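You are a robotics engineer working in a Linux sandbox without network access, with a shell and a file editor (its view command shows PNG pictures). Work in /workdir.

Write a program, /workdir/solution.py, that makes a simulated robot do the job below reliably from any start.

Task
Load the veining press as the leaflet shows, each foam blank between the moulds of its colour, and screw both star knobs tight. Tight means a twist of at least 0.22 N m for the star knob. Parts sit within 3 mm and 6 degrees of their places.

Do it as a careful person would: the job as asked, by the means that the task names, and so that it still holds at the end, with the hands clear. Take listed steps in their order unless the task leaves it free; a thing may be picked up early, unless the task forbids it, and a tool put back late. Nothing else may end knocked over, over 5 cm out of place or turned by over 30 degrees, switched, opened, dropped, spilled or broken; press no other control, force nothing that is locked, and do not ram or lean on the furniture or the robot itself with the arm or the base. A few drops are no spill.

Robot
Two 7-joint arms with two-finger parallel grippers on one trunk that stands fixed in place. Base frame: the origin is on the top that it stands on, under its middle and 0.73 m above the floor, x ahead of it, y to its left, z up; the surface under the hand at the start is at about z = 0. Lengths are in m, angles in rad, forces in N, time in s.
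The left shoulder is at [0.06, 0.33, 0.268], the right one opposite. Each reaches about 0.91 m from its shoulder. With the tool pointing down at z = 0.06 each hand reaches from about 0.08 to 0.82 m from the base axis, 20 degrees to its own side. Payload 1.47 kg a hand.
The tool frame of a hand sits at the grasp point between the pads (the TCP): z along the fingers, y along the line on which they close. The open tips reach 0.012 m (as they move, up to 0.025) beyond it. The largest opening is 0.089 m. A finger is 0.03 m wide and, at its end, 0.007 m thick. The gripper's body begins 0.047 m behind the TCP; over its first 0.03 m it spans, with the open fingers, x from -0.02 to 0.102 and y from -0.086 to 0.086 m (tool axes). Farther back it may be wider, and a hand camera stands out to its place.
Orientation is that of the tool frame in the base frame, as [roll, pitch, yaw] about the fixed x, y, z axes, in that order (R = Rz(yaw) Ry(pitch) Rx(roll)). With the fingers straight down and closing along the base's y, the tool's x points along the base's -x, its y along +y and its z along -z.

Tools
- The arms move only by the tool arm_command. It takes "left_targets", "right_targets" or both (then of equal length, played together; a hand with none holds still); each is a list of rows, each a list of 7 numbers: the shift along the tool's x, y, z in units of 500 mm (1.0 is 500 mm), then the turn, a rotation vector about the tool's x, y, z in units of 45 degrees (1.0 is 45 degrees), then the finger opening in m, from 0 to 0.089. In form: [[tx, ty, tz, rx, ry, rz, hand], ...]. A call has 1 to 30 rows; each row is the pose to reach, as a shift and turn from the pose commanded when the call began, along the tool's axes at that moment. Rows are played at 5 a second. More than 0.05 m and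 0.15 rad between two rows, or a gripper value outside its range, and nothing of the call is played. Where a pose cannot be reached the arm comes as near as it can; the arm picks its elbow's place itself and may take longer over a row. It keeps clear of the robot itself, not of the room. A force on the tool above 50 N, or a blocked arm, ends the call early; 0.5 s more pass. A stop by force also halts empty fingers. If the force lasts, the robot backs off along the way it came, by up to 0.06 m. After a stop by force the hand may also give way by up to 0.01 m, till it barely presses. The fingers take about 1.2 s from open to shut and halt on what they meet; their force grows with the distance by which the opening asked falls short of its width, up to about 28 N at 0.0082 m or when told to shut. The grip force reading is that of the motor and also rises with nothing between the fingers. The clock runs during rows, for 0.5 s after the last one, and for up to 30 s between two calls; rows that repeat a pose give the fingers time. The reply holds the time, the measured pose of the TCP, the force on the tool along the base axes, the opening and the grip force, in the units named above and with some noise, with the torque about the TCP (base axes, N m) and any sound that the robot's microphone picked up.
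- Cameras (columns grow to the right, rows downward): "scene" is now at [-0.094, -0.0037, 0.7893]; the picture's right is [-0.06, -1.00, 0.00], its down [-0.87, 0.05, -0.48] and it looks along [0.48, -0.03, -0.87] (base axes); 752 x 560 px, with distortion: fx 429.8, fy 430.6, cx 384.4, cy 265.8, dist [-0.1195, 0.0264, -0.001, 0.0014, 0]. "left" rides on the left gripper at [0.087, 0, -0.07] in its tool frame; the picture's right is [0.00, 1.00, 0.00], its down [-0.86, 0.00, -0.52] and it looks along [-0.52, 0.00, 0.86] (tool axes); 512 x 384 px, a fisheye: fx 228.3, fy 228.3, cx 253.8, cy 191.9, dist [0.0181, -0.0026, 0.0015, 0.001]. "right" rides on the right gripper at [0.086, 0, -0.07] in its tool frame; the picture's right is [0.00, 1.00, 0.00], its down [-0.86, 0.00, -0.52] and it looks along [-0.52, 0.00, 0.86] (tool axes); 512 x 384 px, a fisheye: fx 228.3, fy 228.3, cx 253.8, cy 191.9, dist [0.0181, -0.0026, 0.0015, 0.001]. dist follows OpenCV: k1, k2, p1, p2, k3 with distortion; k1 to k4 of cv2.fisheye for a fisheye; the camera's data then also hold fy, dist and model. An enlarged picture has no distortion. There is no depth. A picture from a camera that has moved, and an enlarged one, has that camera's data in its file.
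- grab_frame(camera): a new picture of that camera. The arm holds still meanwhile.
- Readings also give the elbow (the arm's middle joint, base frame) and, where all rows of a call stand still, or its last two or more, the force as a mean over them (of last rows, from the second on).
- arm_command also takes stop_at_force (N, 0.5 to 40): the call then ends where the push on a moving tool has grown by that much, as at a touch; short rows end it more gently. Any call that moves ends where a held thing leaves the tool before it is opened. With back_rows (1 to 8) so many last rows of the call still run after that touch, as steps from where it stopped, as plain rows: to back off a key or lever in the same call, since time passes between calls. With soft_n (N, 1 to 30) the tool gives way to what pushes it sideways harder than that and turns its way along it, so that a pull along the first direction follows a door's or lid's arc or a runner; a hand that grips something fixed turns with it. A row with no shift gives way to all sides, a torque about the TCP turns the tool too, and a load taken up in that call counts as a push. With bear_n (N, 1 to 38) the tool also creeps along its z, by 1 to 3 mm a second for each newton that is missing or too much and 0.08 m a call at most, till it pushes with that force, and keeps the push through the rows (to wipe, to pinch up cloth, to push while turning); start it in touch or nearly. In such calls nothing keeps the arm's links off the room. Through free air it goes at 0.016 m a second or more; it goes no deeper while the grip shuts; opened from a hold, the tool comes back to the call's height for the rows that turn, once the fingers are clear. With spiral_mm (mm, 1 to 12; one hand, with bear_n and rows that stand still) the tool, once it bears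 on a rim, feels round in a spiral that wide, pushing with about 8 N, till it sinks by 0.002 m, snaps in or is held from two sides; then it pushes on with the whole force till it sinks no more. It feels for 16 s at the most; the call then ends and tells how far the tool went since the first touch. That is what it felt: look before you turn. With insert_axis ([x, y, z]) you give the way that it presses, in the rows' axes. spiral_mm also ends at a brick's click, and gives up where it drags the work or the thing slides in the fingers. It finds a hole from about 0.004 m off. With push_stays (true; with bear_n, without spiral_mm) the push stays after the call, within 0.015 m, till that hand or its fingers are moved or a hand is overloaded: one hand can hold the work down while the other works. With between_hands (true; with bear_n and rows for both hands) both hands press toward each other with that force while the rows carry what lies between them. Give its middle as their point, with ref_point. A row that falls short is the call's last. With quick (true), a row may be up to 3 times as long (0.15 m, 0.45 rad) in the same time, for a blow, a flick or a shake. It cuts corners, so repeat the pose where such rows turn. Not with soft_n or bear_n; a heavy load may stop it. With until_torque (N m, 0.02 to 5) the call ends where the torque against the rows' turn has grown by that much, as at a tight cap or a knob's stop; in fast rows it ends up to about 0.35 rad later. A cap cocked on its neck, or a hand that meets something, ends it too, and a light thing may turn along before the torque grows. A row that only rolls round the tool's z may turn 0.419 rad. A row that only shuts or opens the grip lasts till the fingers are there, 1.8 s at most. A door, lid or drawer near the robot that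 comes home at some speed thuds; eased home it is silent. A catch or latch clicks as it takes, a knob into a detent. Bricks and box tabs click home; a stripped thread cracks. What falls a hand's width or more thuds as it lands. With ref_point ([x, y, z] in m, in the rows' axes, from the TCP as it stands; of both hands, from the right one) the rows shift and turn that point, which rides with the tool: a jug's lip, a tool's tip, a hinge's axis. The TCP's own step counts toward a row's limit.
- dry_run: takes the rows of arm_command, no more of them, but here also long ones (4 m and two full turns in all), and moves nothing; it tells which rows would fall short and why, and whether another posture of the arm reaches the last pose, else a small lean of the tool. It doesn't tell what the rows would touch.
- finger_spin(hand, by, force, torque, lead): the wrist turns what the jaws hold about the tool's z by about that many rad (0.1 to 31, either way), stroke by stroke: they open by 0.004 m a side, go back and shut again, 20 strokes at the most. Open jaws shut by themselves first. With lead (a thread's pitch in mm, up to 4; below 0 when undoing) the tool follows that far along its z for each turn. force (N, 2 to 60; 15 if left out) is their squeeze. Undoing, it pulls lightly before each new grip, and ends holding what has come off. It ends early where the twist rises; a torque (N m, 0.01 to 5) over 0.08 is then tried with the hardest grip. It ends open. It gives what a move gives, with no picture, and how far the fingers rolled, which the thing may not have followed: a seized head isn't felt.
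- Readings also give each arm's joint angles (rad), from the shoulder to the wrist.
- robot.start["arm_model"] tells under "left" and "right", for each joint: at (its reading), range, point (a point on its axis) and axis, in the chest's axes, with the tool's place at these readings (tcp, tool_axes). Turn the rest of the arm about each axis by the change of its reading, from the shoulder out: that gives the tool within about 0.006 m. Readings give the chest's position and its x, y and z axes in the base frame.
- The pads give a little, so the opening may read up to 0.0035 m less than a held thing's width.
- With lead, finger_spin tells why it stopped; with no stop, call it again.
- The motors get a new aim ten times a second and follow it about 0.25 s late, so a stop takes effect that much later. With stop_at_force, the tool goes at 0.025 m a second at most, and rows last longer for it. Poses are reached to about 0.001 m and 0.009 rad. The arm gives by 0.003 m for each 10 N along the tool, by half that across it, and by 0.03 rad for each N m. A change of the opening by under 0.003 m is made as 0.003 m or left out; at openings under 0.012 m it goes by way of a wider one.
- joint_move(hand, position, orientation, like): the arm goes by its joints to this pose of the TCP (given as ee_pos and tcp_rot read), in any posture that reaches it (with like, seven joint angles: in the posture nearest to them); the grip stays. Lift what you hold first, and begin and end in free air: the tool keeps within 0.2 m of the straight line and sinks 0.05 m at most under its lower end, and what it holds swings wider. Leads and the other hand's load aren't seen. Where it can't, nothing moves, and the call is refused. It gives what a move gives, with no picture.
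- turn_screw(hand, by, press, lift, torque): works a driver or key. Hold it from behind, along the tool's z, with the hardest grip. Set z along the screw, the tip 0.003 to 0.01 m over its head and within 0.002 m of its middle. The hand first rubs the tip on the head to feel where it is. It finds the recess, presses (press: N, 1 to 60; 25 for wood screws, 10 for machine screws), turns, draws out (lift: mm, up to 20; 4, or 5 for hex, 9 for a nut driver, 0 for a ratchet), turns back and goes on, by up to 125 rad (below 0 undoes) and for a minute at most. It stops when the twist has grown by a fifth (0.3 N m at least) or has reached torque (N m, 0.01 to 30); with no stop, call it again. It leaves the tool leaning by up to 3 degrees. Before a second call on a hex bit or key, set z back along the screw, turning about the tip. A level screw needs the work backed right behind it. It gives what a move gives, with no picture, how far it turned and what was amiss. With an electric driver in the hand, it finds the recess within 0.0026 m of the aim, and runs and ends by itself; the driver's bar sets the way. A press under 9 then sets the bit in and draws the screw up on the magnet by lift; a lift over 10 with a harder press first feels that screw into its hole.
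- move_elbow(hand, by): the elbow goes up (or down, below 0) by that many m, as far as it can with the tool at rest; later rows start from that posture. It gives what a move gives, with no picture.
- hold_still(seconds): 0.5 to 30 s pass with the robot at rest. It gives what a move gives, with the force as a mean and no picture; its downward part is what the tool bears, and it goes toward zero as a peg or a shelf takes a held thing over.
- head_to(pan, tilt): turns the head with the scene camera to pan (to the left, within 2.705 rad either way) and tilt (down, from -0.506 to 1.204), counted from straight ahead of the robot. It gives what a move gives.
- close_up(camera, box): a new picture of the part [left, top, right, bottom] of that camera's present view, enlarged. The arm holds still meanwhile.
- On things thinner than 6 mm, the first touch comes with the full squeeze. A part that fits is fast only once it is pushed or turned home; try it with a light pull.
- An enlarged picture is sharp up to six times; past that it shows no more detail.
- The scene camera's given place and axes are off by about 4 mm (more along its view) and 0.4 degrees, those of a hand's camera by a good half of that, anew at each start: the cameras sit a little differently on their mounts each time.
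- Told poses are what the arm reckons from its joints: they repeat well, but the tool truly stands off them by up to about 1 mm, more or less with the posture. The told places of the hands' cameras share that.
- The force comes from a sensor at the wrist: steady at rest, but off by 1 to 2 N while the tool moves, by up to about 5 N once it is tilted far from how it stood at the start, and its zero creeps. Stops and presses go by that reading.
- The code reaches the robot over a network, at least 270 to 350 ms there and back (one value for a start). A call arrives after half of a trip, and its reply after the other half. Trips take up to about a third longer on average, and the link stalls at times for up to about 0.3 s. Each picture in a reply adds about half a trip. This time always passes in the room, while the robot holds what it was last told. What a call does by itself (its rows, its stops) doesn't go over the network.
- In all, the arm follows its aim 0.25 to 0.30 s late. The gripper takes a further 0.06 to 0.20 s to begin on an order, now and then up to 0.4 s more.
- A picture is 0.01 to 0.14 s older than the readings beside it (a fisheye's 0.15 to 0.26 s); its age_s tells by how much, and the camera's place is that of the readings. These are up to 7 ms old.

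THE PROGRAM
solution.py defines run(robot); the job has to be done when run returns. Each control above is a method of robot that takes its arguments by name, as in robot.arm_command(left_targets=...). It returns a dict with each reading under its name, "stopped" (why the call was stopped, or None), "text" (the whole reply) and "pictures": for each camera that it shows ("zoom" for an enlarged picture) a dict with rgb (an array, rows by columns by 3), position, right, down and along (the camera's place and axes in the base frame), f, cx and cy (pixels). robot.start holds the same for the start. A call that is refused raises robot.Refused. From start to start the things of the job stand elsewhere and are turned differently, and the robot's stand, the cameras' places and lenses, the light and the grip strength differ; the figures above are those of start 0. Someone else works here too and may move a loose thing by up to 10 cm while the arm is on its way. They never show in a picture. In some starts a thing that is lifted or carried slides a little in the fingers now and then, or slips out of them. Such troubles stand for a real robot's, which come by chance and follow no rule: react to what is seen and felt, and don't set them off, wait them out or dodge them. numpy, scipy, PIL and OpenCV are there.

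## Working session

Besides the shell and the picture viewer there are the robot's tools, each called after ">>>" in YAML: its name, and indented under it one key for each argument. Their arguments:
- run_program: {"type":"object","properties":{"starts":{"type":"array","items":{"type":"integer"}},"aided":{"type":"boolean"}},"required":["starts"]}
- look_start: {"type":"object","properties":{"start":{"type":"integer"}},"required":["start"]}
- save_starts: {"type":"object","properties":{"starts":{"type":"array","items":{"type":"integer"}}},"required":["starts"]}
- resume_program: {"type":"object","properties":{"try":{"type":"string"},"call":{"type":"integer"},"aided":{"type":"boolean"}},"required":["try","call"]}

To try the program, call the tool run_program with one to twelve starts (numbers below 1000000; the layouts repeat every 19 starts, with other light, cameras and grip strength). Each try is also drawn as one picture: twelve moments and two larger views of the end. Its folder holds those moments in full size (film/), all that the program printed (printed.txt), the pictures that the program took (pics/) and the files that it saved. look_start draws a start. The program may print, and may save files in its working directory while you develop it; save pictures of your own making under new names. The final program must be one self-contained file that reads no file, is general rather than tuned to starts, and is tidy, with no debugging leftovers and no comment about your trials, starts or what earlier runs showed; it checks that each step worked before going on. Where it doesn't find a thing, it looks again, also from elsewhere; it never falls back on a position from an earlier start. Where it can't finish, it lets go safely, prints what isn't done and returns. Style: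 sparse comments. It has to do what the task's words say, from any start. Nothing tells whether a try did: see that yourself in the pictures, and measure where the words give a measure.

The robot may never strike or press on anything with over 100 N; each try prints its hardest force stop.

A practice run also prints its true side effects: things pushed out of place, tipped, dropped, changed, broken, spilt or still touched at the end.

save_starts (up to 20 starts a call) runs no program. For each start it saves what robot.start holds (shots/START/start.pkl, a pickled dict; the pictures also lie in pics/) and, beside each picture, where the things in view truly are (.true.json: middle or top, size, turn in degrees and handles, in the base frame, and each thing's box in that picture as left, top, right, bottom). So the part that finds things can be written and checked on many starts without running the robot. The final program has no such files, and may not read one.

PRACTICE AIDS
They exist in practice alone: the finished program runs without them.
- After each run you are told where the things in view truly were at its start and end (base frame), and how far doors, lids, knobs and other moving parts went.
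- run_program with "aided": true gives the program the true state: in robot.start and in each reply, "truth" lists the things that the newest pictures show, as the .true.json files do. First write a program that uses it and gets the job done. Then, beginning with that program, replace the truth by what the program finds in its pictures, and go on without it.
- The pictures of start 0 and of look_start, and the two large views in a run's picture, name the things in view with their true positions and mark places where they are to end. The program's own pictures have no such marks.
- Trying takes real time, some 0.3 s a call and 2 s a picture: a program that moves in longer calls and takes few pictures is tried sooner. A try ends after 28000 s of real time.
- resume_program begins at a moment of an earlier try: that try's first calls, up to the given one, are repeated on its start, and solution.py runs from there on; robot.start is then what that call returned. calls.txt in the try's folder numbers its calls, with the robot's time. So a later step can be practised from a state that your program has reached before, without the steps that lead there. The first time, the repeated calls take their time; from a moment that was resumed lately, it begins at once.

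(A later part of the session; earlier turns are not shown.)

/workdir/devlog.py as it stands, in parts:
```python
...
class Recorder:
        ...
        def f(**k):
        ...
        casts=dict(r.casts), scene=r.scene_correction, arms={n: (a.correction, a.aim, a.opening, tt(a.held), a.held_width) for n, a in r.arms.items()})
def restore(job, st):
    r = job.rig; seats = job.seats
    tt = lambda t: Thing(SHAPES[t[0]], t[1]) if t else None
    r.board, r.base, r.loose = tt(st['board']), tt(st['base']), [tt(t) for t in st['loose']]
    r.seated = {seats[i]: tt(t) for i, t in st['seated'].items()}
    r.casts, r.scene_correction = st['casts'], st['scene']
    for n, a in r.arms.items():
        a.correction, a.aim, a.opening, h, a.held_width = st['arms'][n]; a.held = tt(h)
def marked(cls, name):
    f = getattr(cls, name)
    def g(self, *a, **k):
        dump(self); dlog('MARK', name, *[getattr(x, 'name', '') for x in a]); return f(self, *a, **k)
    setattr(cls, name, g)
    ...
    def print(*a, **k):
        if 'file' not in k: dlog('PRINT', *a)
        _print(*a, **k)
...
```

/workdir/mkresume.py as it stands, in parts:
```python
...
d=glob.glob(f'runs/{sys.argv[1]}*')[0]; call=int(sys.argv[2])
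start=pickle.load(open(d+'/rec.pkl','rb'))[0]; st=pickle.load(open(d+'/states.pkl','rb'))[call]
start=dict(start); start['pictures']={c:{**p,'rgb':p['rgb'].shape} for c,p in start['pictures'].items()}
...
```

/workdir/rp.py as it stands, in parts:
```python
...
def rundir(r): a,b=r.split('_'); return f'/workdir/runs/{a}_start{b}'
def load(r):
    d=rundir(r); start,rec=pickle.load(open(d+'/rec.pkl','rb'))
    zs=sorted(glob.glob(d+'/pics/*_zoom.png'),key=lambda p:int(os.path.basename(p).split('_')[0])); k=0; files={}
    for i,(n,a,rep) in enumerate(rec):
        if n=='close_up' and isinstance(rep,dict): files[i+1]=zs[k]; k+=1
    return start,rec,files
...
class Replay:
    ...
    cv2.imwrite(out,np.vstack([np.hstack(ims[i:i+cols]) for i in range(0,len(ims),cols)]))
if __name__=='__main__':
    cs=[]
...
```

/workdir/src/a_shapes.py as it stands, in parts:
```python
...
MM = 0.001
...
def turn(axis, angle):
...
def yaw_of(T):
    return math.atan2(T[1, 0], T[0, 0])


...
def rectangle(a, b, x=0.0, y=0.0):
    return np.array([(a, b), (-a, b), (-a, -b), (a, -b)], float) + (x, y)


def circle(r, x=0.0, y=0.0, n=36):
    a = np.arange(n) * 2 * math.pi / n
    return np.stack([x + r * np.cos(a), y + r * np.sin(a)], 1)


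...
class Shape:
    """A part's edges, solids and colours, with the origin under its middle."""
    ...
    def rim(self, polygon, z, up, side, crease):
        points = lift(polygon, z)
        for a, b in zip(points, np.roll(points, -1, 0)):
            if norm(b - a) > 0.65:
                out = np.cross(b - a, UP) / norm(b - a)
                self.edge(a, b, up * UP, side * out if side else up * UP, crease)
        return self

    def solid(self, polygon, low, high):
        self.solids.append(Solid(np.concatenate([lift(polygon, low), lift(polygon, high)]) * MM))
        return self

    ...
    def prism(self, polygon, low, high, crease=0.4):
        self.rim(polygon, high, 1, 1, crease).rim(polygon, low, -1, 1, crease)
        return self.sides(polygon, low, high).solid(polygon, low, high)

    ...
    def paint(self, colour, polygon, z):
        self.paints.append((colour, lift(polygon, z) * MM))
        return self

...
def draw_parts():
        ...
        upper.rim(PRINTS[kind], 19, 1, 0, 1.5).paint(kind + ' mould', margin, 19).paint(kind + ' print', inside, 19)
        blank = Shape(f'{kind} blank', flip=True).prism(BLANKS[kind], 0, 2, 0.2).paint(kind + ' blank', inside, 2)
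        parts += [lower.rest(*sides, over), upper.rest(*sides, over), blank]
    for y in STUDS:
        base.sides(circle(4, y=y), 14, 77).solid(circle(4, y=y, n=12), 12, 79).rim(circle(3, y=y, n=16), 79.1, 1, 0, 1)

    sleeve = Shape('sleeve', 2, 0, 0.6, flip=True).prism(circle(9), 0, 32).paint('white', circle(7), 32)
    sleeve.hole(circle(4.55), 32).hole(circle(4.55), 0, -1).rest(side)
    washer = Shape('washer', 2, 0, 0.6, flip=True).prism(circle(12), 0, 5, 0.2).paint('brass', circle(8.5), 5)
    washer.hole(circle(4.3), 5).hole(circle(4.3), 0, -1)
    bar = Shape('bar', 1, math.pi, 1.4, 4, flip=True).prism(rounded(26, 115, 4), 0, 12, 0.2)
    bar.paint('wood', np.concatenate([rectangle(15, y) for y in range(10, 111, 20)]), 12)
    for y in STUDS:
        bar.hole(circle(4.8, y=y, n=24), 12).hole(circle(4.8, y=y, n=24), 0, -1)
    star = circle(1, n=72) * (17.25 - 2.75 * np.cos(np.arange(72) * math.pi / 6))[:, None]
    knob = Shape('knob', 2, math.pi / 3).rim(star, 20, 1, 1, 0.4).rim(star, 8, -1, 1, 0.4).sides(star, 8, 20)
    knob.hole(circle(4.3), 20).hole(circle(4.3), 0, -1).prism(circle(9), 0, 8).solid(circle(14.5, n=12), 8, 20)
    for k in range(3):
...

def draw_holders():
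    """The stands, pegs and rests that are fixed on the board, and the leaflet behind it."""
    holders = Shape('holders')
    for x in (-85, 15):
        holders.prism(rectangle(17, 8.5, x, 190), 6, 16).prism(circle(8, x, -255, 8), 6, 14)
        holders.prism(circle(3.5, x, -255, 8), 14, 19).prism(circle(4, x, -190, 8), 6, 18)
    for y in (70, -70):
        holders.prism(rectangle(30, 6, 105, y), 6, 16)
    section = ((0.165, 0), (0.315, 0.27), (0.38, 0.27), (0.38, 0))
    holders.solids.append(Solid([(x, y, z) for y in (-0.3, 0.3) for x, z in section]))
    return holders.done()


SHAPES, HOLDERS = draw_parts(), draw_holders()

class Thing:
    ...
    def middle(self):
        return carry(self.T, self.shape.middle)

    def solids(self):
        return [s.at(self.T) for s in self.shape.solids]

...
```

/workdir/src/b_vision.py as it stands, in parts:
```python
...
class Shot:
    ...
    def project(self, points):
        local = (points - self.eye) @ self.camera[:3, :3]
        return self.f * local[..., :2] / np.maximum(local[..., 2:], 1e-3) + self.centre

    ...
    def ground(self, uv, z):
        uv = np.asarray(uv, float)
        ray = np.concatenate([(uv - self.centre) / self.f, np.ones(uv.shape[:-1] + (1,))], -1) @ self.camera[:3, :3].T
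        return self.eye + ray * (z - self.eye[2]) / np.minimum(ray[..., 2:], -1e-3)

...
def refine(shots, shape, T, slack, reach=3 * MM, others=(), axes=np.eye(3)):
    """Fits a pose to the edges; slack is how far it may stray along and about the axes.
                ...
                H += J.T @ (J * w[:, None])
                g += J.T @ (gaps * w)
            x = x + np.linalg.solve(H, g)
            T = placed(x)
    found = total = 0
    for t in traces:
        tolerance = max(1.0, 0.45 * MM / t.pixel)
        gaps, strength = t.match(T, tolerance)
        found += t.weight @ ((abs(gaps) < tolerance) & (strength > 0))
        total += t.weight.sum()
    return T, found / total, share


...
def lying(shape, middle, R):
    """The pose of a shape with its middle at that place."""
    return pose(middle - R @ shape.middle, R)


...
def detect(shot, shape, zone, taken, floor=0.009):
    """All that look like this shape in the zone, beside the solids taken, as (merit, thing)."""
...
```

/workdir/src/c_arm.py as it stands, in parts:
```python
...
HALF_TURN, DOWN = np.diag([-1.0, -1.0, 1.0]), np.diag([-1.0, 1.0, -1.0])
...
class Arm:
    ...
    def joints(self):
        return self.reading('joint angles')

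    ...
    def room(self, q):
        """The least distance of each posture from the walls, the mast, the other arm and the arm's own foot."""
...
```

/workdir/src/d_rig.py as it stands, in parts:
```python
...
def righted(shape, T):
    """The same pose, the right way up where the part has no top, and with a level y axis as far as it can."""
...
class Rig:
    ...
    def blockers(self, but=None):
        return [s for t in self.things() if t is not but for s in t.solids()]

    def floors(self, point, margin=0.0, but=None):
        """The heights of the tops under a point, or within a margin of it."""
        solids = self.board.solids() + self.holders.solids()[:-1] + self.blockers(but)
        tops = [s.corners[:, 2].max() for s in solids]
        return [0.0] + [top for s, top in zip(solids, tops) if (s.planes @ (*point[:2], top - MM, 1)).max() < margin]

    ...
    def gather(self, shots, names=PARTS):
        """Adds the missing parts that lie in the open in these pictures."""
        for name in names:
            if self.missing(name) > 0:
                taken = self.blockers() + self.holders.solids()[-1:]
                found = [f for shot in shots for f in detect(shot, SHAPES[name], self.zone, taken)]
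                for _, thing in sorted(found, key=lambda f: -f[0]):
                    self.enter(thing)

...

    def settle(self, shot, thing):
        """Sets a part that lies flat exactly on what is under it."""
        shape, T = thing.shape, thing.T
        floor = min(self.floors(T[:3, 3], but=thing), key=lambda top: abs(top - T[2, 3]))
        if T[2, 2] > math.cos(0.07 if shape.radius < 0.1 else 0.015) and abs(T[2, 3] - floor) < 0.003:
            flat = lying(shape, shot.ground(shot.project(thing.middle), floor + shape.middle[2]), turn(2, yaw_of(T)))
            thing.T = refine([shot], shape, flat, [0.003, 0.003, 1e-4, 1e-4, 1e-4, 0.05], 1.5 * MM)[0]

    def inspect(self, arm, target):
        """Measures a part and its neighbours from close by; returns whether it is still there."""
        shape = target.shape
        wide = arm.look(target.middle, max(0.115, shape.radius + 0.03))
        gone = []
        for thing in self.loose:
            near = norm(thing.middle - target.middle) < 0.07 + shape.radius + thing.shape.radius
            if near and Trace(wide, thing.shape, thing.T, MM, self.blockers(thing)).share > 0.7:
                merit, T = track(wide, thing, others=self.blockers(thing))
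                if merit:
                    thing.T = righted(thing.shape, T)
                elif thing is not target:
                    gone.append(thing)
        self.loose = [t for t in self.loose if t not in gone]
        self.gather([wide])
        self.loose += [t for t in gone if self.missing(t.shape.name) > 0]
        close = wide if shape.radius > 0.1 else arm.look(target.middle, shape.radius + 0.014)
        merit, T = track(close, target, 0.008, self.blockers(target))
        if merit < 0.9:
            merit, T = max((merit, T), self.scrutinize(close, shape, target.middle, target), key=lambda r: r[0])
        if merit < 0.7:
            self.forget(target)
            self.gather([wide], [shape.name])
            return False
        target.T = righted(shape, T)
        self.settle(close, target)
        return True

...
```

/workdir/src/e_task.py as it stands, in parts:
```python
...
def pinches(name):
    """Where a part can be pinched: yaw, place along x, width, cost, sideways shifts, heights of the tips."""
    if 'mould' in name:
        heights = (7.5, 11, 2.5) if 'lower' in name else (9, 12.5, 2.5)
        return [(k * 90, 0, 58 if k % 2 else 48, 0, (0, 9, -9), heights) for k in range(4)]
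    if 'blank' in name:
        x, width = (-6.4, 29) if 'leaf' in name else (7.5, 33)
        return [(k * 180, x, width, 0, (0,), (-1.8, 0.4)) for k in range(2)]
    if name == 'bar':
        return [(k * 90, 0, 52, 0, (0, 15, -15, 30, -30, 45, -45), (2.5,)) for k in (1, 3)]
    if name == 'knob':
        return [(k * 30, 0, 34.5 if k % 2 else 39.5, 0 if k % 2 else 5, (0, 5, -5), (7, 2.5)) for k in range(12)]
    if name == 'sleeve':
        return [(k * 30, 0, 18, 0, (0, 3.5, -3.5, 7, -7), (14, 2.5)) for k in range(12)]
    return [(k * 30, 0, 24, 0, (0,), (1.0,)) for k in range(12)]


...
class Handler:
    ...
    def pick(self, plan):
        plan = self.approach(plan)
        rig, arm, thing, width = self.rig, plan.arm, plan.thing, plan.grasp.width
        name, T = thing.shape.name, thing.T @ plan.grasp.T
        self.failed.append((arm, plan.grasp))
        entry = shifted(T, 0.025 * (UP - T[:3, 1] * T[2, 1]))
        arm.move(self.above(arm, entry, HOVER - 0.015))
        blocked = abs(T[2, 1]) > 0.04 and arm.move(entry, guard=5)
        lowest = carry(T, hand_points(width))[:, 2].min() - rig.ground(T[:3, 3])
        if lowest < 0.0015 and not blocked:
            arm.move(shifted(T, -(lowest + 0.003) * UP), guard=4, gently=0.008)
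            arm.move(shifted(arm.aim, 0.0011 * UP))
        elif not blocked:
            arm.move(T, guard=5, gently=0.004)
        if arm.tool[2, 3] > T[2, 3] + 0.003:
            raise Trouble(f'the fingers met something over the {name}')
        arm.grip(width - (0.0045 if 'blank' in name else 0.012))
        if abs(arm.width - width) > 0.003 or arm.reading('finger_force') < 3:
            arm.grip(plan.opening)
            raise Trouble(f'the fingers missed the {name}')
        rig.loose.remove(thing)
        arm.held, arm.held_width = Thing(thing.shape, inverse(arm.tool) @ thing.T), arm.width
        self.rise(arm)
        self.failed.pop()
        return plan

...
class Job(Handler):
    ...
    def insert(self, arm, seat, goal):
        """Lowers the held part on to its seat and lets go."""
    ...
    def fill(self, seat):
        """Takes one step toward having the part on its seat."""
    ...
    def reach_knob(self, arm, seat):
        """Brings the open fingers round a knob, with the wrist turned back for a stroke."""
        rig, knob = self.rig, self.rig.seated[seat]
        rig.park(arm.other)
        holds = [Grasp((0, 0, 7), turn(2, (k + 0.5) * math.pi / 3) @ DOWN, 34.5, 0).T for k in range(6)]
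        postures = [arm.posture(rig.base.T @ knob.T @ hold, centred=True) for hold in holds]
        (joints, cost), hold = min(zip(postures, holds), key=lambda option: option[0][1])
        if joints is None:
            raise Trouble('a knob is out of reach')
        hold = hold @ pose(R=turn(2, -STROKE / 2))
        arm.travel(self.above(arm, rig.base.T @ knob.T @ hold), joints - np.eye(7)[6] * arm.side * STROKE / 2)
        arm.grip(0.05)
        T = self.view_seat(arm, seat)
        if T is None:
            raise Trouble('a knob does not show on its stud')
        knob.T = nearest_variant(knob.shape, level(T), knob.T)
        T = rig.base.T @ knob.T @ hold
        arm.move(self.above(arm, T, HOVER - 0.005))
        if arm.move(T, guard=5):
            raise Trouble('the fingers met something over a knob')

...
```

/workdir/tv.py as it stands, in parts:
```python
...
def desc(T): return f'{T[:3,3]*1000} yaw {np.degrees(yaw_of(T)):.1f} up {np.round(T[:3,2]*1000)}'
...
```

View /tmp/o.png

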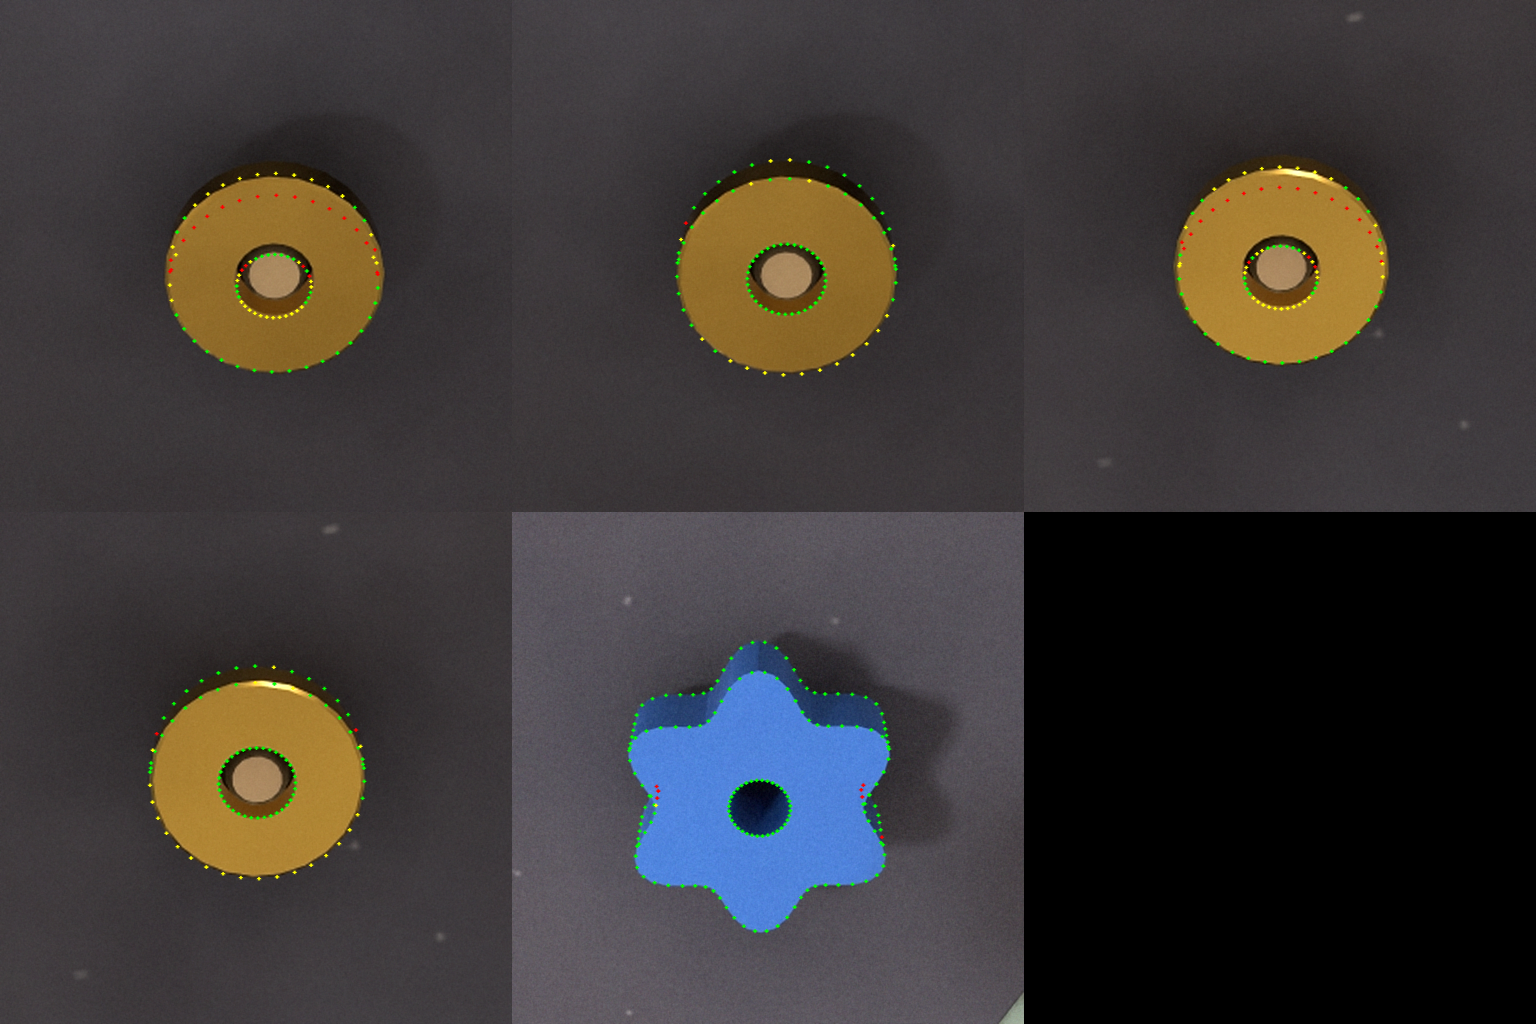

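```bash
cd /workdir && cat > ed.py <<'E'
def sub(path, pairs):
    path='/workdir/'+path; s=open(path).read()
    for a,b in pairs:
        assert s.count(a)==1,(path,a,s.count(a))
        s=s.replace(a,b)
    open(path,'w').write(s)
def between(path,a,b,new):
    path='/workdir/'+path; s=open(path).read(); assert s.count(a)==1,a
    i=s.index(a); j=s.index(b,i+1) if b else len(s)
    open(path,'w').write(s[:i]+new+s[j:])
E
cat >> rp.py <<'E'
def state(r,call):
    R=Replay(r); job=Job(R); st=pickle.load(open(rundir(r)+'/states.pkl','rb'))[call]
    for n,a,rep in R.rec[:call]:
        if isinstance(rep,dict): job.rig.state.update(rep)
    src=open('/workdir/devlog.py').read(); ns=dict(globals()); exec(src[src.index('def restore'):src.index('def marked')],ns)
    ns['restore'](job,st); R.n=call
    return job
E
python - <<'E'
s=open('/workdir/rp.py').read(); i=s.index("if __name__"); j=s.index("def state(")
open('/workdir/rp.py','w').write(s[:i]+s[j:]+s[i:j])
from ed import *
sub('src/a_shapes.py',[
("""    washer = Shape('washer', 2, 0, 0.6, flip=True).prism(circle(12), 0, 5, 0.2).paint('brass', circle(8.5), 5)
""","""    washer = Shape('washer', 2, 0, 0.6, 1.2, flip=True).solid(circle(12), 0, 5).paint('brass', circle(8.5), 5)
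    washer.rim(circle(11.7), 5, 1, 0, 1).rim(circle(11.7), 0, -1, 0, 1)
"""),])
sub('src/b_vision.py',[("found += t.weight @ ((abs(gaps) < tolerance) & (strength > 0))","found += t.weight @ ((strength > 0) / (1 + (gaps / tolerance) ** 4))")])
between('src/d_rig.py',"    def settle(","    def inspect(",'''    def settle(self, shot, thing, merit):
        """Sets a part flat on what lies under it, where the picture bears that out."""
        shape, T = thing.shape, thing.T
        uv, others = shot.project(thing.middle), self.blockers(thing)
        for floor in sorted(set(self.floors(thing.middle, 0.012, thing)), reverse=True):
            flat = lying(shape, shot.ground(uv, floor + shape.middle[2]), turn(2, yaw_of(T)))
            under = max(top for top in self.floors(flat[:3, 3], but=thing) if top < floor + 0.012)
            close = abs(T[2, 3] - floor) < 0.012 and T[2, 2] > math.cos(0.2 if shape.radius < 0.1 else 0.015)
            if close and abs(under - floor) < MM:
                flat, found, _ = refine([shot], shape, flat, [0.003, 0.003, 1e-4, 1e-4, 1e-4, 0.05], 1.5 * MM, others)
                if found > min(merit - 0.04, 0.93):
                    thing.T = flat
                    return

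''')
sub('src/d_rig.py',[("self.settle(close, target)","self.settle(close, target, merit)"),
("""                found = [f for shot in shots for f in detect(shot, SHAPES[name], self.zone, taken)]
                for _, thing in sorted(found, key=lambda f: -f[0]):
""","""                found = [(*f, shot) for shot in shots for f in detect(shot, SHAPES[name], self.zone, taken)]
                for merit, thing, shot in sorted(found, key=lambda f: -f[0]):
                    self.settle(shot, thing, merit)
"""),
("self.board.solids() + self.holders.solids()[:-1] + self.blockers(but)","self.board.solids() + self.holders.solids()[:STANDS] + self.blockers(but)"),
("""                    thing.T = righted(thing.shape, T)
                elif""","""                    thing.T = righted(thing.shape, T)
                    self.settle(wide, thing, merit)
                elif"""),
])
between('src/a_shapes.py',"def draw_holders","    section =",'''def draw_holders():
    """The stands, rests and pegs that are fixed on the board, and the leaflet behind it."""
    holders = Shape('holders')
    for x, y in ((-85, 70), (15, -70)):
        holders.prism(rectangle(17, 8.5, x, 190), 6, 16).prism(circle(8, x, -255, 8), 6, 14)
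        holders.prism(rectangle(30, 6, 105, y), 6, 16)
    for x in (-85, 15):
        holders.prism(circle(3.5, x, -255, 8), 14, 19).prism(circle(4, x, -190, 8), 6, 18)
''')
sub('src/a_shapes.py',[("SHAPES, HOLDERS = draw_parts(), draw_holders()","SHAPES, HOLDERS, STANDS = draw_parts(), draw_holders(), 6")])
sub('src/e_task.py',[("34.5 if k % 2 else 39.5, 0 if k % 2 else 5,","39 if k % 2 else 34.5, 3 * (k % 2),"),
("turn(2, (k + 0.5) * math.pi / 3) @ DOWN, 34.5","turn(2, k * math.pi / 3) @ DOWN, 34.5"),
("if abs(arm.width - width) > 0.003 or","if abs(arm.width - width) > (0.006 if name == 'knob' else 0.003) or")])
E
cat > /tmp/d5.py <<'E'
import sys; sys.path.insert(0,'/workdir')
from rp import *
job=state('009_7',392); rig=job.rig
for a in rig.arms.values(): print(a.name,a.joints,desc(a.tool),a.room(a.joints[None]))
import traceback
try: job.fill(job.seats[-2])
except Trouble: print(traceback.format_exc()[-900:])
for t in rig.loose: print(t.shape.name,desc(t.T))
E
python /tmp/d5.py; ./lg.sh 009_7 279 310 | grep -v 'base\|MARK\|gather' | cut -c1-150 | head -24
```

```text
left [ 0.99  0.21  0.01  2.05 -0.01  0.87  2.06] [331.9 -95.6 137.3] yaw 60.2 up [    9.    -6. -1000.] [0.14]
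right [-0.26 -0.54 -0.02  2.33 -0.01  1.35  0.03] [ 369.9 -419.3  300.2] yaw -17.2 up [    0.     2. -1000.] [0.09]
Traceback (most recent call last):
  File "/tmp/d5.py", line 6, in <module>
    try: job.fill(job.seats[-2])
         ~~~~~~~~^^^^^^^^^^^^^^^
  File "<string>", line 1714, in fill
  File "<string>", line 1425, in pick
  File "<string>", line 1409, in approach
  File "<string>", line 849, in travel
tv.Trouble: there is no clear way

knob [ 287.5  -338.15    6.66] yaw 0.1 up [   5.   -5. 1000.]
knob [ 388.73 -338.52    6.04] yaw 0.2 up [ -16.  -12. 1000.]
 280 469.1 inspect washer True [ 288.6 -250.48 5.99] r[-0. -0. 33.28]
 281 471.6 . arm_c r 1 [ 288.1 -251. 120.8] q [ 0.34 -0.7 0. 2.96 -0.01 0.88 1.88] F [0.2, -0.2, 0.4] Mz 0.02 w 0.0375 0.1 
 282 477.2 . arm_c r 12 {'saf': 4} [ 289.1 -250.3 29.9] q [ 0.33 -0.3 0.01 3.05 0. 0.39 1.88] F [-0.2, -1.3, 7.1] Mz 0.04 w 0.038 0.7 
 283 478.3 . arm_c r 1 [ 288.9 -250.4 29.9] q [ 0.33 -0.3 0.02 3.05 0. 0.4 1.88] F [0.4, -0.6, 4.2] Mz 0.02 w 0.0375 0.1 
 284 480.1 . arm_c r 1 [ 288.9 -250.2 34.8] q [ 0.33 -0.33 0.01 3.05 0.01 0.42 1.87] F [2.5, 0.0, 3.4] Mz 0.01 w 0.0235 28.4  1 (right hand): the forc
 285 482.4 . arm_c r 7 [ 287.8 -249.9 137. ] q [ 0.32 -0.73 0.03 2.93 0.02 0.95 1.87] F [-0.2, -0.1, 0.0] Mz 0.01 w 0.0235 28.2 
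 285 482.4 picked washer right cost 2.17 lean 0.0 open 0.038 hold [ 0.32 0.3 28.81] r[ 2214.64 -2226.81 -2.87]
 286 486.3 . joint r [331.9 95. 140.6] q [ 0.98 0.21 0.02 2.04 -0.01 0.88 -0.56] F [0.1, -0.1, 0.0] Mz 0.02 w 0.0235 28.0 
 287 486.3 hold 0.62 [ 3.95 0.13 -24.68] r[ 148.41 -150.53 -1560.44]
 290 489.3 . arm_c r 2 [332.5 93.9 141.2] q [ 0.93 0.13 0.04 2.2 0.16 0.67 -0.72] F [0.1, -0.1, 0.0] Mz 0.02 w 0.0235 28.2 
 291 492.9 . arm_c r 11 {'saf': 4} [332.2 93.7 104.5] q [ 0.92 0.2 0.05 2.23 0.18 0.57 -0.74] F [0.3, 0.0, 0.0] Mz 0.02 w 0.0235 28.4 
 292 494.3 . arm_c r 6 {'saf': 5} [332.7 93.8 101.7] q [ 0.92 0.2 0.05 2.23 0.18 0.56 -0.74] F [0.2, 0.0, -0.2] Mz 0.03 w 0.0235 27.4  1 (right hand):
 293 495.8 . arm_c r 1 [331.9 93.7 101.7] q [ 0.92 0.2 0.05 2.23 0.18 0.56 -0.74] F [0.0, -0.1, 0.1] Mz 0.02 w 0.0305 0.0 
 294 497.2 . arm_c r 3 [332.2 93.2 139.6] q [ 0.92 0.13 0.05 2.2 0.16 0.66 -0.72] F [0.1, 0.1, 0.2] Mz 0.02 w 0.0305 0.0 
 296 497.2 SEAT washer None
 297 501.0 . joint r [353.9 93.9 170.1] q [ 0.88 0.21 0.09 1.96 -0.01 0.98 -2.17] F [0.0, 0.0, 0.0] Mz 0.02 w 0.0305 0.0 
 299 501.0 SEAT washer None
 300 506.1 . joint r [314.2 85.1 170. ] q [ 1.04 0.12 -0.02 2.07 0. 0.95 0.5 ] F [0.0, -0.1, 0.2] Mz 0.02 w 0.0305 0.1 
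 302 506.1 SEAT washer None
 302 506.1 PRINT placing the washer: the washer does not sit right
 303 509.6 . joint r [ 369.6 -419.3 300.4] q [-0.26 -0.54 -0.02 2.33 -0.01 1.35 0.03] F [0.0, -0.2, 0.1] Mz 0.02 w 0.0305 0.1 
 304 512.3 . joint l [313.6 84.5 169.5] q [ 0.76 -0.32 0.01 2.54 0. 0.92 1.29] F [-0.2, 0.0, -0.1] Mz 0.0 w 0.0248 0.1 
 306 512.3 SEAT washer None
 307 514.5 . joint l [312.1 82.3 180.5] q [ 0.76 -0.34 0.01 2.52 0.01 0.95 1.29] F [-0.3, 0.3, 0.0] Mz 0.0 w 0.0248 0.1 
```

```bash
cd /workdir && ls && wc -l src/*.py && cat build.sh
```

```text
build.sh
c1.npy
dev.py
devlog.py
ed.py
exp.py
kin.py
lg.sh
m1.png
m2.png
m3.png
m_base.py
m_parts.py
meas.py
mfit.py
mkresume.py
mont.py
pics
rp.py
runs
shots
solution.py
src
src_v0
start0
t1.py
t2.py
t3.py
t4.py
tv.py
xcore.py
xik.py
  301 src/a_shapes.py
  354 src/b_vision.py
  263 src/c_arm.py
  339 src/d_rig.py
  545 src/e_task.py
 1802 total
#!/bin/bash
# usage: build.sh [extra files]  -> solution.py
cd /workdir && cat src/[a-z]_*.py "$@" > solution.py && python -c "import ast;ast.parse(open('solution.py').read())"
```

```bash
cd /workdir && cat src/a_shapes.py
```

```text
"""Loads the veining press as its leaflet shows and screws both star knobs tight.

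Parts are found and measured by fitting their edges to enlarged pictures. Lengths
are in m, except in the drawings of the parts, which are in mm.
"""
import functools
import itertools
import math
from collections import namedtuple
from contextlib import suppress

import cv2
import numpy as np
from numpy.lib.stride_tricks import sliding_window_view
from scipy.optimize import least_squares
from scipy.spatial import ConvexHull
from scipy.spatial.transform import Rotation

MM = 0.001
UP = np.array([0.0, 0.0, 1.0])


# ---------------------------------------------------------------- geometry

def turn(axis, angle):
    angle = np.asarray(angle, float)
    R = np.zeros(angle.shape + (3, 3))
    i, j = (axis + 1) % 3, (axis + 2) % 3
    R[..., axis, axis] = 1
    R[..., i, i] = R[..., j, j] = np.cos(angle)
    R[..., j, i] = np.sin(angle)
    R[..., i, j] = -np.sin(angle)
    return R


def pose(p=(0, 0, 0), R=None):
    T = np.eye(4)
    T[:3, 3] = p
    if R is not None:
        T[:3, :3] = R
    return T


def inverse(T):
    return pose(-T[:3, :3].T @ T[:3, 3], T[:3, :3].T)


def carry(T, points):
    return np.asarray(points) @ T[:3, :3].T + T[:3, 3]


def shifted(T, by):
    return pose(T[:3, 3] + by, T[:3, :3])


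def spin(vector):
    return Rotation.from_rotvec(vector).as_matrix()


def spin_of(R):
    return Rotation.from_matrix(R).as_rotvec()


def wrap(angle, period=2 * math.pi):
    return (angle + period / 2) % period - period / 2


def yaw_of(T):
    return math.atan2(T[1, 0], T[0, 0])


def norm(v):
    return np.linalg.norm(v, axis=-1)


def rectangle(a, b, x=0.0, y=0.0):
    return np.array([(a, b), (-a, b), (-a, -b), (a, -b)], float) + (x, y)


def circle(r, x=0.0, y=0.0, n=36):
    a = np.arange(n) * 2 * math.pi / n
    return np.stack([x + r * np.cos(a), y + r * np.sin(a)], 1)


def rounded(a, b, r):
    arc = circle(r, n=16)[:5]
    corners = rectangle(a - r, b - r)
    return np.concatenate([c + arc @ turn(2, k * math.pi / 2)[:2, :2].T for k, c in enumerate(corners)])


def outline(half_length, half_widths):
    side = np.stack([np.linspace(half_length, -half_length, len(half_widths)), half_widths], 1)
    return np.concatenate([side, side[::-1] * (1, -1)])


def lift(polygon, z):
    return np.column_stack([polygon, np.full(len(polygon), float(z))])


class Solid:
    """A convex body, given by its corners."""

    def __init__(self, corners, planes=None):
        self.corners = np.asarray(corners, float)
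        if planes is None:
            planes = np.unique(ConvexHull(self.corners).equations.round(7), axis=0)
        self.planes = planes

    def at(self, T):
        return Solid(carry(T, self.corners), self.planes @ inverse(T))

    def hides(self, eye, points):
        near = self.planes[:, :3] @ eye + self.planes[:, 3] + 0.3 * MM
        far = points @ self.planes[:, :3].T + self.planes[:, 3] + 0.3 * MM
        t = near / np.where(near == far, 1e-12, near - far)
        enter = np.where((near > 0) & (far <= 0), t, 0).max(1)
        leave = np.where((near <= 0) & (far > 0), t, 1).min(1)
        return (enter < leave) & ~((near > 0) & (far > 0)).any(1)


class Mouth(Solid):
    """An opening in a top: it hides what lies under that top and is not seen through it."""

    def hides(self, eye, points):
        return (points[:, 2] < self.corners[:, 2].min()) & ~super().hides(eye, points)


# ---------------------------------------------------------------- the parts

# log(red / green), log(blue / green)
COLOURS = {
    'board': (0.07, 0.03), 'white': (0.03, -0.07), 'wood': (0.24, -0.37), 'brass': (0.25, -0.8),
    'blue': (-0.48, 0.47), 'leaf mould': (-0.38, -0.29), 'petal mould': (0.44, 0.12),
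    'leaf print': (-0.37, -0.68), 'petal print': (0.85, 0.3),
    'leaf blank': (-0.37, -0.78), 'petal blank': (0.52, 0.16),
}
PRINTS = {'leaf': outline(23, [0.2, 5.2, 9.5, 12.8, 15.05, 15.05, 11.5, 3.05]),
          'petal': outline(23, [7, 14.6, 17.1, 16.55, 14.25, 11, 7.25, 3.05])}
BLANKS = {'leaf': outline(22.4, [0.3, 5, 9.15, 12.3, 14.48, 14.48, 11.08, 2.84]),
          'petal': outline(22.4, [6.86, 14.2, 16.5, 16, 13.7, 10.6, 6.9, 2.8])}
CAVITIES = {'leaf': outline(23.9, [0.8, 5.9, 10.4, 13.8, 16, 15.9, 12.2, 3.4]),
            'petal': outline(23.9, [7.3, 15.3, 18, 17.5, 15.2, 11.9, 7.9, 3.5])}
POCKETS = {'leaf': 37, 'petal': -37}
STUDS = (95, -95)


class Shape:
    """A part's edges, solids and colours, with the origin under its middle."""

    def __init__(self, name, count=1, period=2 * math.pi, grain=0.7, step=2.5, flip=False):
        self.name, self.count, self.period, self.flip = name, count, period, flip
        self.grain, self.step = grain * MM, step
        self.rows, self.solids, self.paints = [], [], []
        self.rests = [np.eye(3)] + [turn(1, math.pi)] * flip

    def edge(self, a, b, face, other, crease):
        """An edge between two faces; crease is its weight where both are in view."""
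        n = max(1, round(norm(b - a) / self.step))
        for k in range(n):
            self.rows.append([*(a + (b - a) * (k + 0.5) / n) * MM, *(b - a) / norm(b - a), *face, *other, crease])

    def rim(self, polygon, z, up, side, crease):
        points = lift(polygon, z)
        for a, b in zip(points, np.roll(points, -1, 0)):
            if norm(b - a) > 0.65:
                out = np.cross(b - a, UP) / norm(b - a)
                self.edge(a, b, up * UP, side * out if side else up * UP, crease)
        return self

    def solid(self, polygon, low, high):
        self.solids.append(Solid(np.concatenate([lift(polygon, low), lift(polygon, high)]) * MM))
        return self

    def sides(self, polygon, low, high):
        along = np.roll(polygon, -1, 0) - polygon
        out = lift(along[:, ::-1] * (1, -1) / norm(along)[:, None], 0)
        for k, p in enumerate(polygon):
            self.edge(np.append(p, low), np.append(p, high), out[k - 1], out[k], 0)
        return self

    def prism(self, polygon, low, high, crease=0.4):
        self.rim(polygon, high, 1, 1, crease).rim(polygon, low, -1, 1, crease)
        return self.sides(polygon, low, high).solid(polygon, low, high)

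    def hole(self, polygon, z, up=1):
        return self.rim(polygon, z, up, -1, 1)

    def paint(self, colour, polygon, z):
        self.paints.append((colour, lift(polygon, z) * MM))
        return self

    def rest(self, *turns):
        """Adds other ways in which the part can lie, those nearest to upright first."""
        self.rests += turns
        return self

    def done(self):
        rows = np.array(self.rows)
        self.points, self.tangents, self.faces, self.others = np.split(rows[:, :12], 4, 1)
        self.creases = rows[:, 12]
        self.corners = np.concatenate([s.corners for s in self.solids])
        self.size = np.append(np.ptp(self.corners[:, :2], axis=0), self.corners[:, 2].max())
        self.middle = UP * self.size[2] / 2
        self.radius = norm(self.corners - self.middle).max()
        return self


def draw_parts():
    block = rectangle(29, 24)
    margin = np.concatenate([rectangle(25, 20), rectangle(15, 21), rectangle(26.5, 13)])
    base = Shape('base', grain=1.5, step=3).prism(rectangle(42.45, 117.5), 0.65, 11.1, 0.3)
    base.paint('white', np.concatenate([rectangle(x, y) for x in (20, 35) for y in (72, 90, 110)]), 12)
    parts, side, over = [base], turn(1, math.pi / 2), turn(1, math.pi)
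    sides = [side @ turn(2, k * math.pi / 2) for k in range(4)]
    for kind, y in POCKETS.items():
        inside = np.concatenate([PRINTS[kind] * s for s in (0.35, 0.55, 0.75)])
        base.rim(PRINTS[kind] + (0, y), 12, 1, 0, 1.5).paint(kind + ' print', inside + (0, y), 12)
        base.rim(rectangle(29.68, 24.68, y=y), 16.85, 1, -1, 0.3).rim(rectangle(32.75, 27.75, y=y), 16.85, 1, 1, 0)
        for s in (1, -1):
            base.solid(rectangle(1.5, 27.7, s * 31.2, y), 12, 17).solid(rectangle(32.7, 1.5, 0, y + s * 26.2), 12, 17)
        lower = Shape(f'lower {kind} mould').prism(block, 0.65, 18).hole(CAVITIES[kind], 18)
        lower.paint(kind + ' mould', margin, 18).paint(kind + ' mould', inside, 18)
        upper = Shape(f'upper {kind} mould').prism(block, 6.3, 18.3, 0).solid(PRINTS[kind], 0, 7)
        upper.rim(PRINTS[kind], 0, -1, 1, 0.4)
        upper.rim(PRINTS[kind], 19, 1, 0, 1.5).paint(kind + ' mould', margin, 19).paint(kind + ' print', inside, 19)
        blank = Shape(f'{kind} blank', flip=True).prism(BLANKS[kind], 0, 2, 0.2).paint(kind + ' blank', inside, 2)
        parts += [lower.rest(*sides, over), upper.rest(*sides, over), blank]
    for y in STUDS:
        base.sides(circle(4, y=y), 14, 77).solid(circle(4, y=y, n=12), 12, 79).rim(circle(3, y=y, n=16), 79.1, 1, 0, 1)

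    sleeve = Shape('sleeve', 2, 0, 0.6, flip=True).prism(circle(9), 0, 32).paint('white', circle(7), 32)
    sleeve.hole(circle(4.55), 32).hole(circle(4.55), 0, -1).rest(side)
    washer = Shape('washer', 2, 0, 0.6, 1.2, flip=True).solid(circle(12), 0, 5).paint('brass', circle(8.5), 5)
    washer.rim(circle(11.7), 5, 1, 0, 1).rim(circle(11.7), 0, -1, 0, 1)
    washer.hole(circle(4.3), 5).hole(circle(4.3), 0, -1)
    bar = Shape('bar', 1, math.pi, 1.4, 4, flip=True).prism(rounded(26, 115, 4), 0, 12, 0.2)
    bar.paint('wood', np.concatenate([rectangle(15, y) for y in range(10, 111, 20)]), 12)
    for y in STUDS:
        bar.hole(circle(4.8, y=y, n=24), 12).hole(circle(4.8, y=y, n=24), 0, -1)
    star = circle(1, n=72) * (17.25 - 2.75 * np.cos(np.arange(72) * math.pi / 6))[:, None]
    knob = Shape('knob', 2, math.pi / 3).rim(star, 20, 1, 1, 0.4).rim(star, 8, -1, 1, 0.4).sides(star, 8, 20)
    knob.hole(circle(4.3), 20).hole(circle(4.3), 0, -1).prism(circle(9), 0, 8).solid(circle(14.5, n=12), 8, 20)
    for k in range(3):
        knob.solid(star[np.add.outer([6 + 12 * k, 42 + 12 * k], range(-3, 4)).ravel() % 72], 8, 20)
    knob.paint('blue', circle(10), 20).rest(side, over)
    board = Shape('board', 1, math.pi, 4, 15).prism(rectangle(160, 400), 0, 6, 0)
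    board.paint('board', np.concatenate([rectangle(x, y) for x in (40, 140) for y in range(140, 400, 30)]), 6)
    return {s.name: s.done() for s in parts + [sleeve, washer, bar, knob, board]}


def draw_holders():
    """The stands, rests and pegs that are fixed on the board, and the leaflet behind it."""
    holders = Shape('holders')
    for x, y in ((-85, 70), (15, -70)):
        holders.prism(rectangle(17, 8.5, x, 190), 6, 16).prism(circle(8, x, -255, 8), 6, 14)
        holders.prism(rectangle(30, 6, 105, y), 6, 16)
    for x in (-85, 15):
        holders.prism(circle(3.5, x, -255, 8), 14, 19).prism(circle(4, x, -190, 8), 6, 18)
    section = ((0.165, 0), (0.315, 0.27), (0.38, 0.27), (0.38, 0))
    holders.solids.append(Solid([(x, y, z) for y in (-0.3, 0.3) for x, z in section]))
    return holders.done()


SHAPES, HOLDERS, STANDS = draw_parts(), draw_holders(), 6


class Thing:
    def __init__(self, shape, T):
        self.shape, self.T = shape, T

    @property
    def middle(self):
        return carry(self.T, self.shape.middle)

    def solids(self):
        return [s.at(self.T) for s in self.shape.solids]

    def shadows(self):
        """The solids with all the room under them: what a hand coming from above has to miss."""
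        return [Solid(np.concatenate([s.corners, s.corners - 0.2 * UP])) for s in self.solids()]


def assembly(base, parts):
    """The shape of the base together with the parts that lie on it."""
    whole = Shape('base', grain=1.5)
    for part in [Thing(base, np.eye(4)), *parts]:
        shape, R = part.shape, part.T[:3, :3].T
        rows = [carry(part.T, shape.points), shape.tangents @ R, shape.faces @ R, shape.others @ R, shape.creases]
        whole.rows += list(np.column_stack(rows))
        whole.solids += part.solids()
    whole.paints = base.paints[:1] if parts else base.paints
    return whole.done()


def clearance(points, solids, most=0.02):
    low, high = points.min(0) - most, points.max(0) + most
    for solid in solids:
        if (solid.corners.max(0) > low).all() and (solid.corners.min(0) < high).all():
            most = min(most, (points @ solid.planes[:, :3].T + solid.planes[:, 3]).max(1).min())
    return most
```

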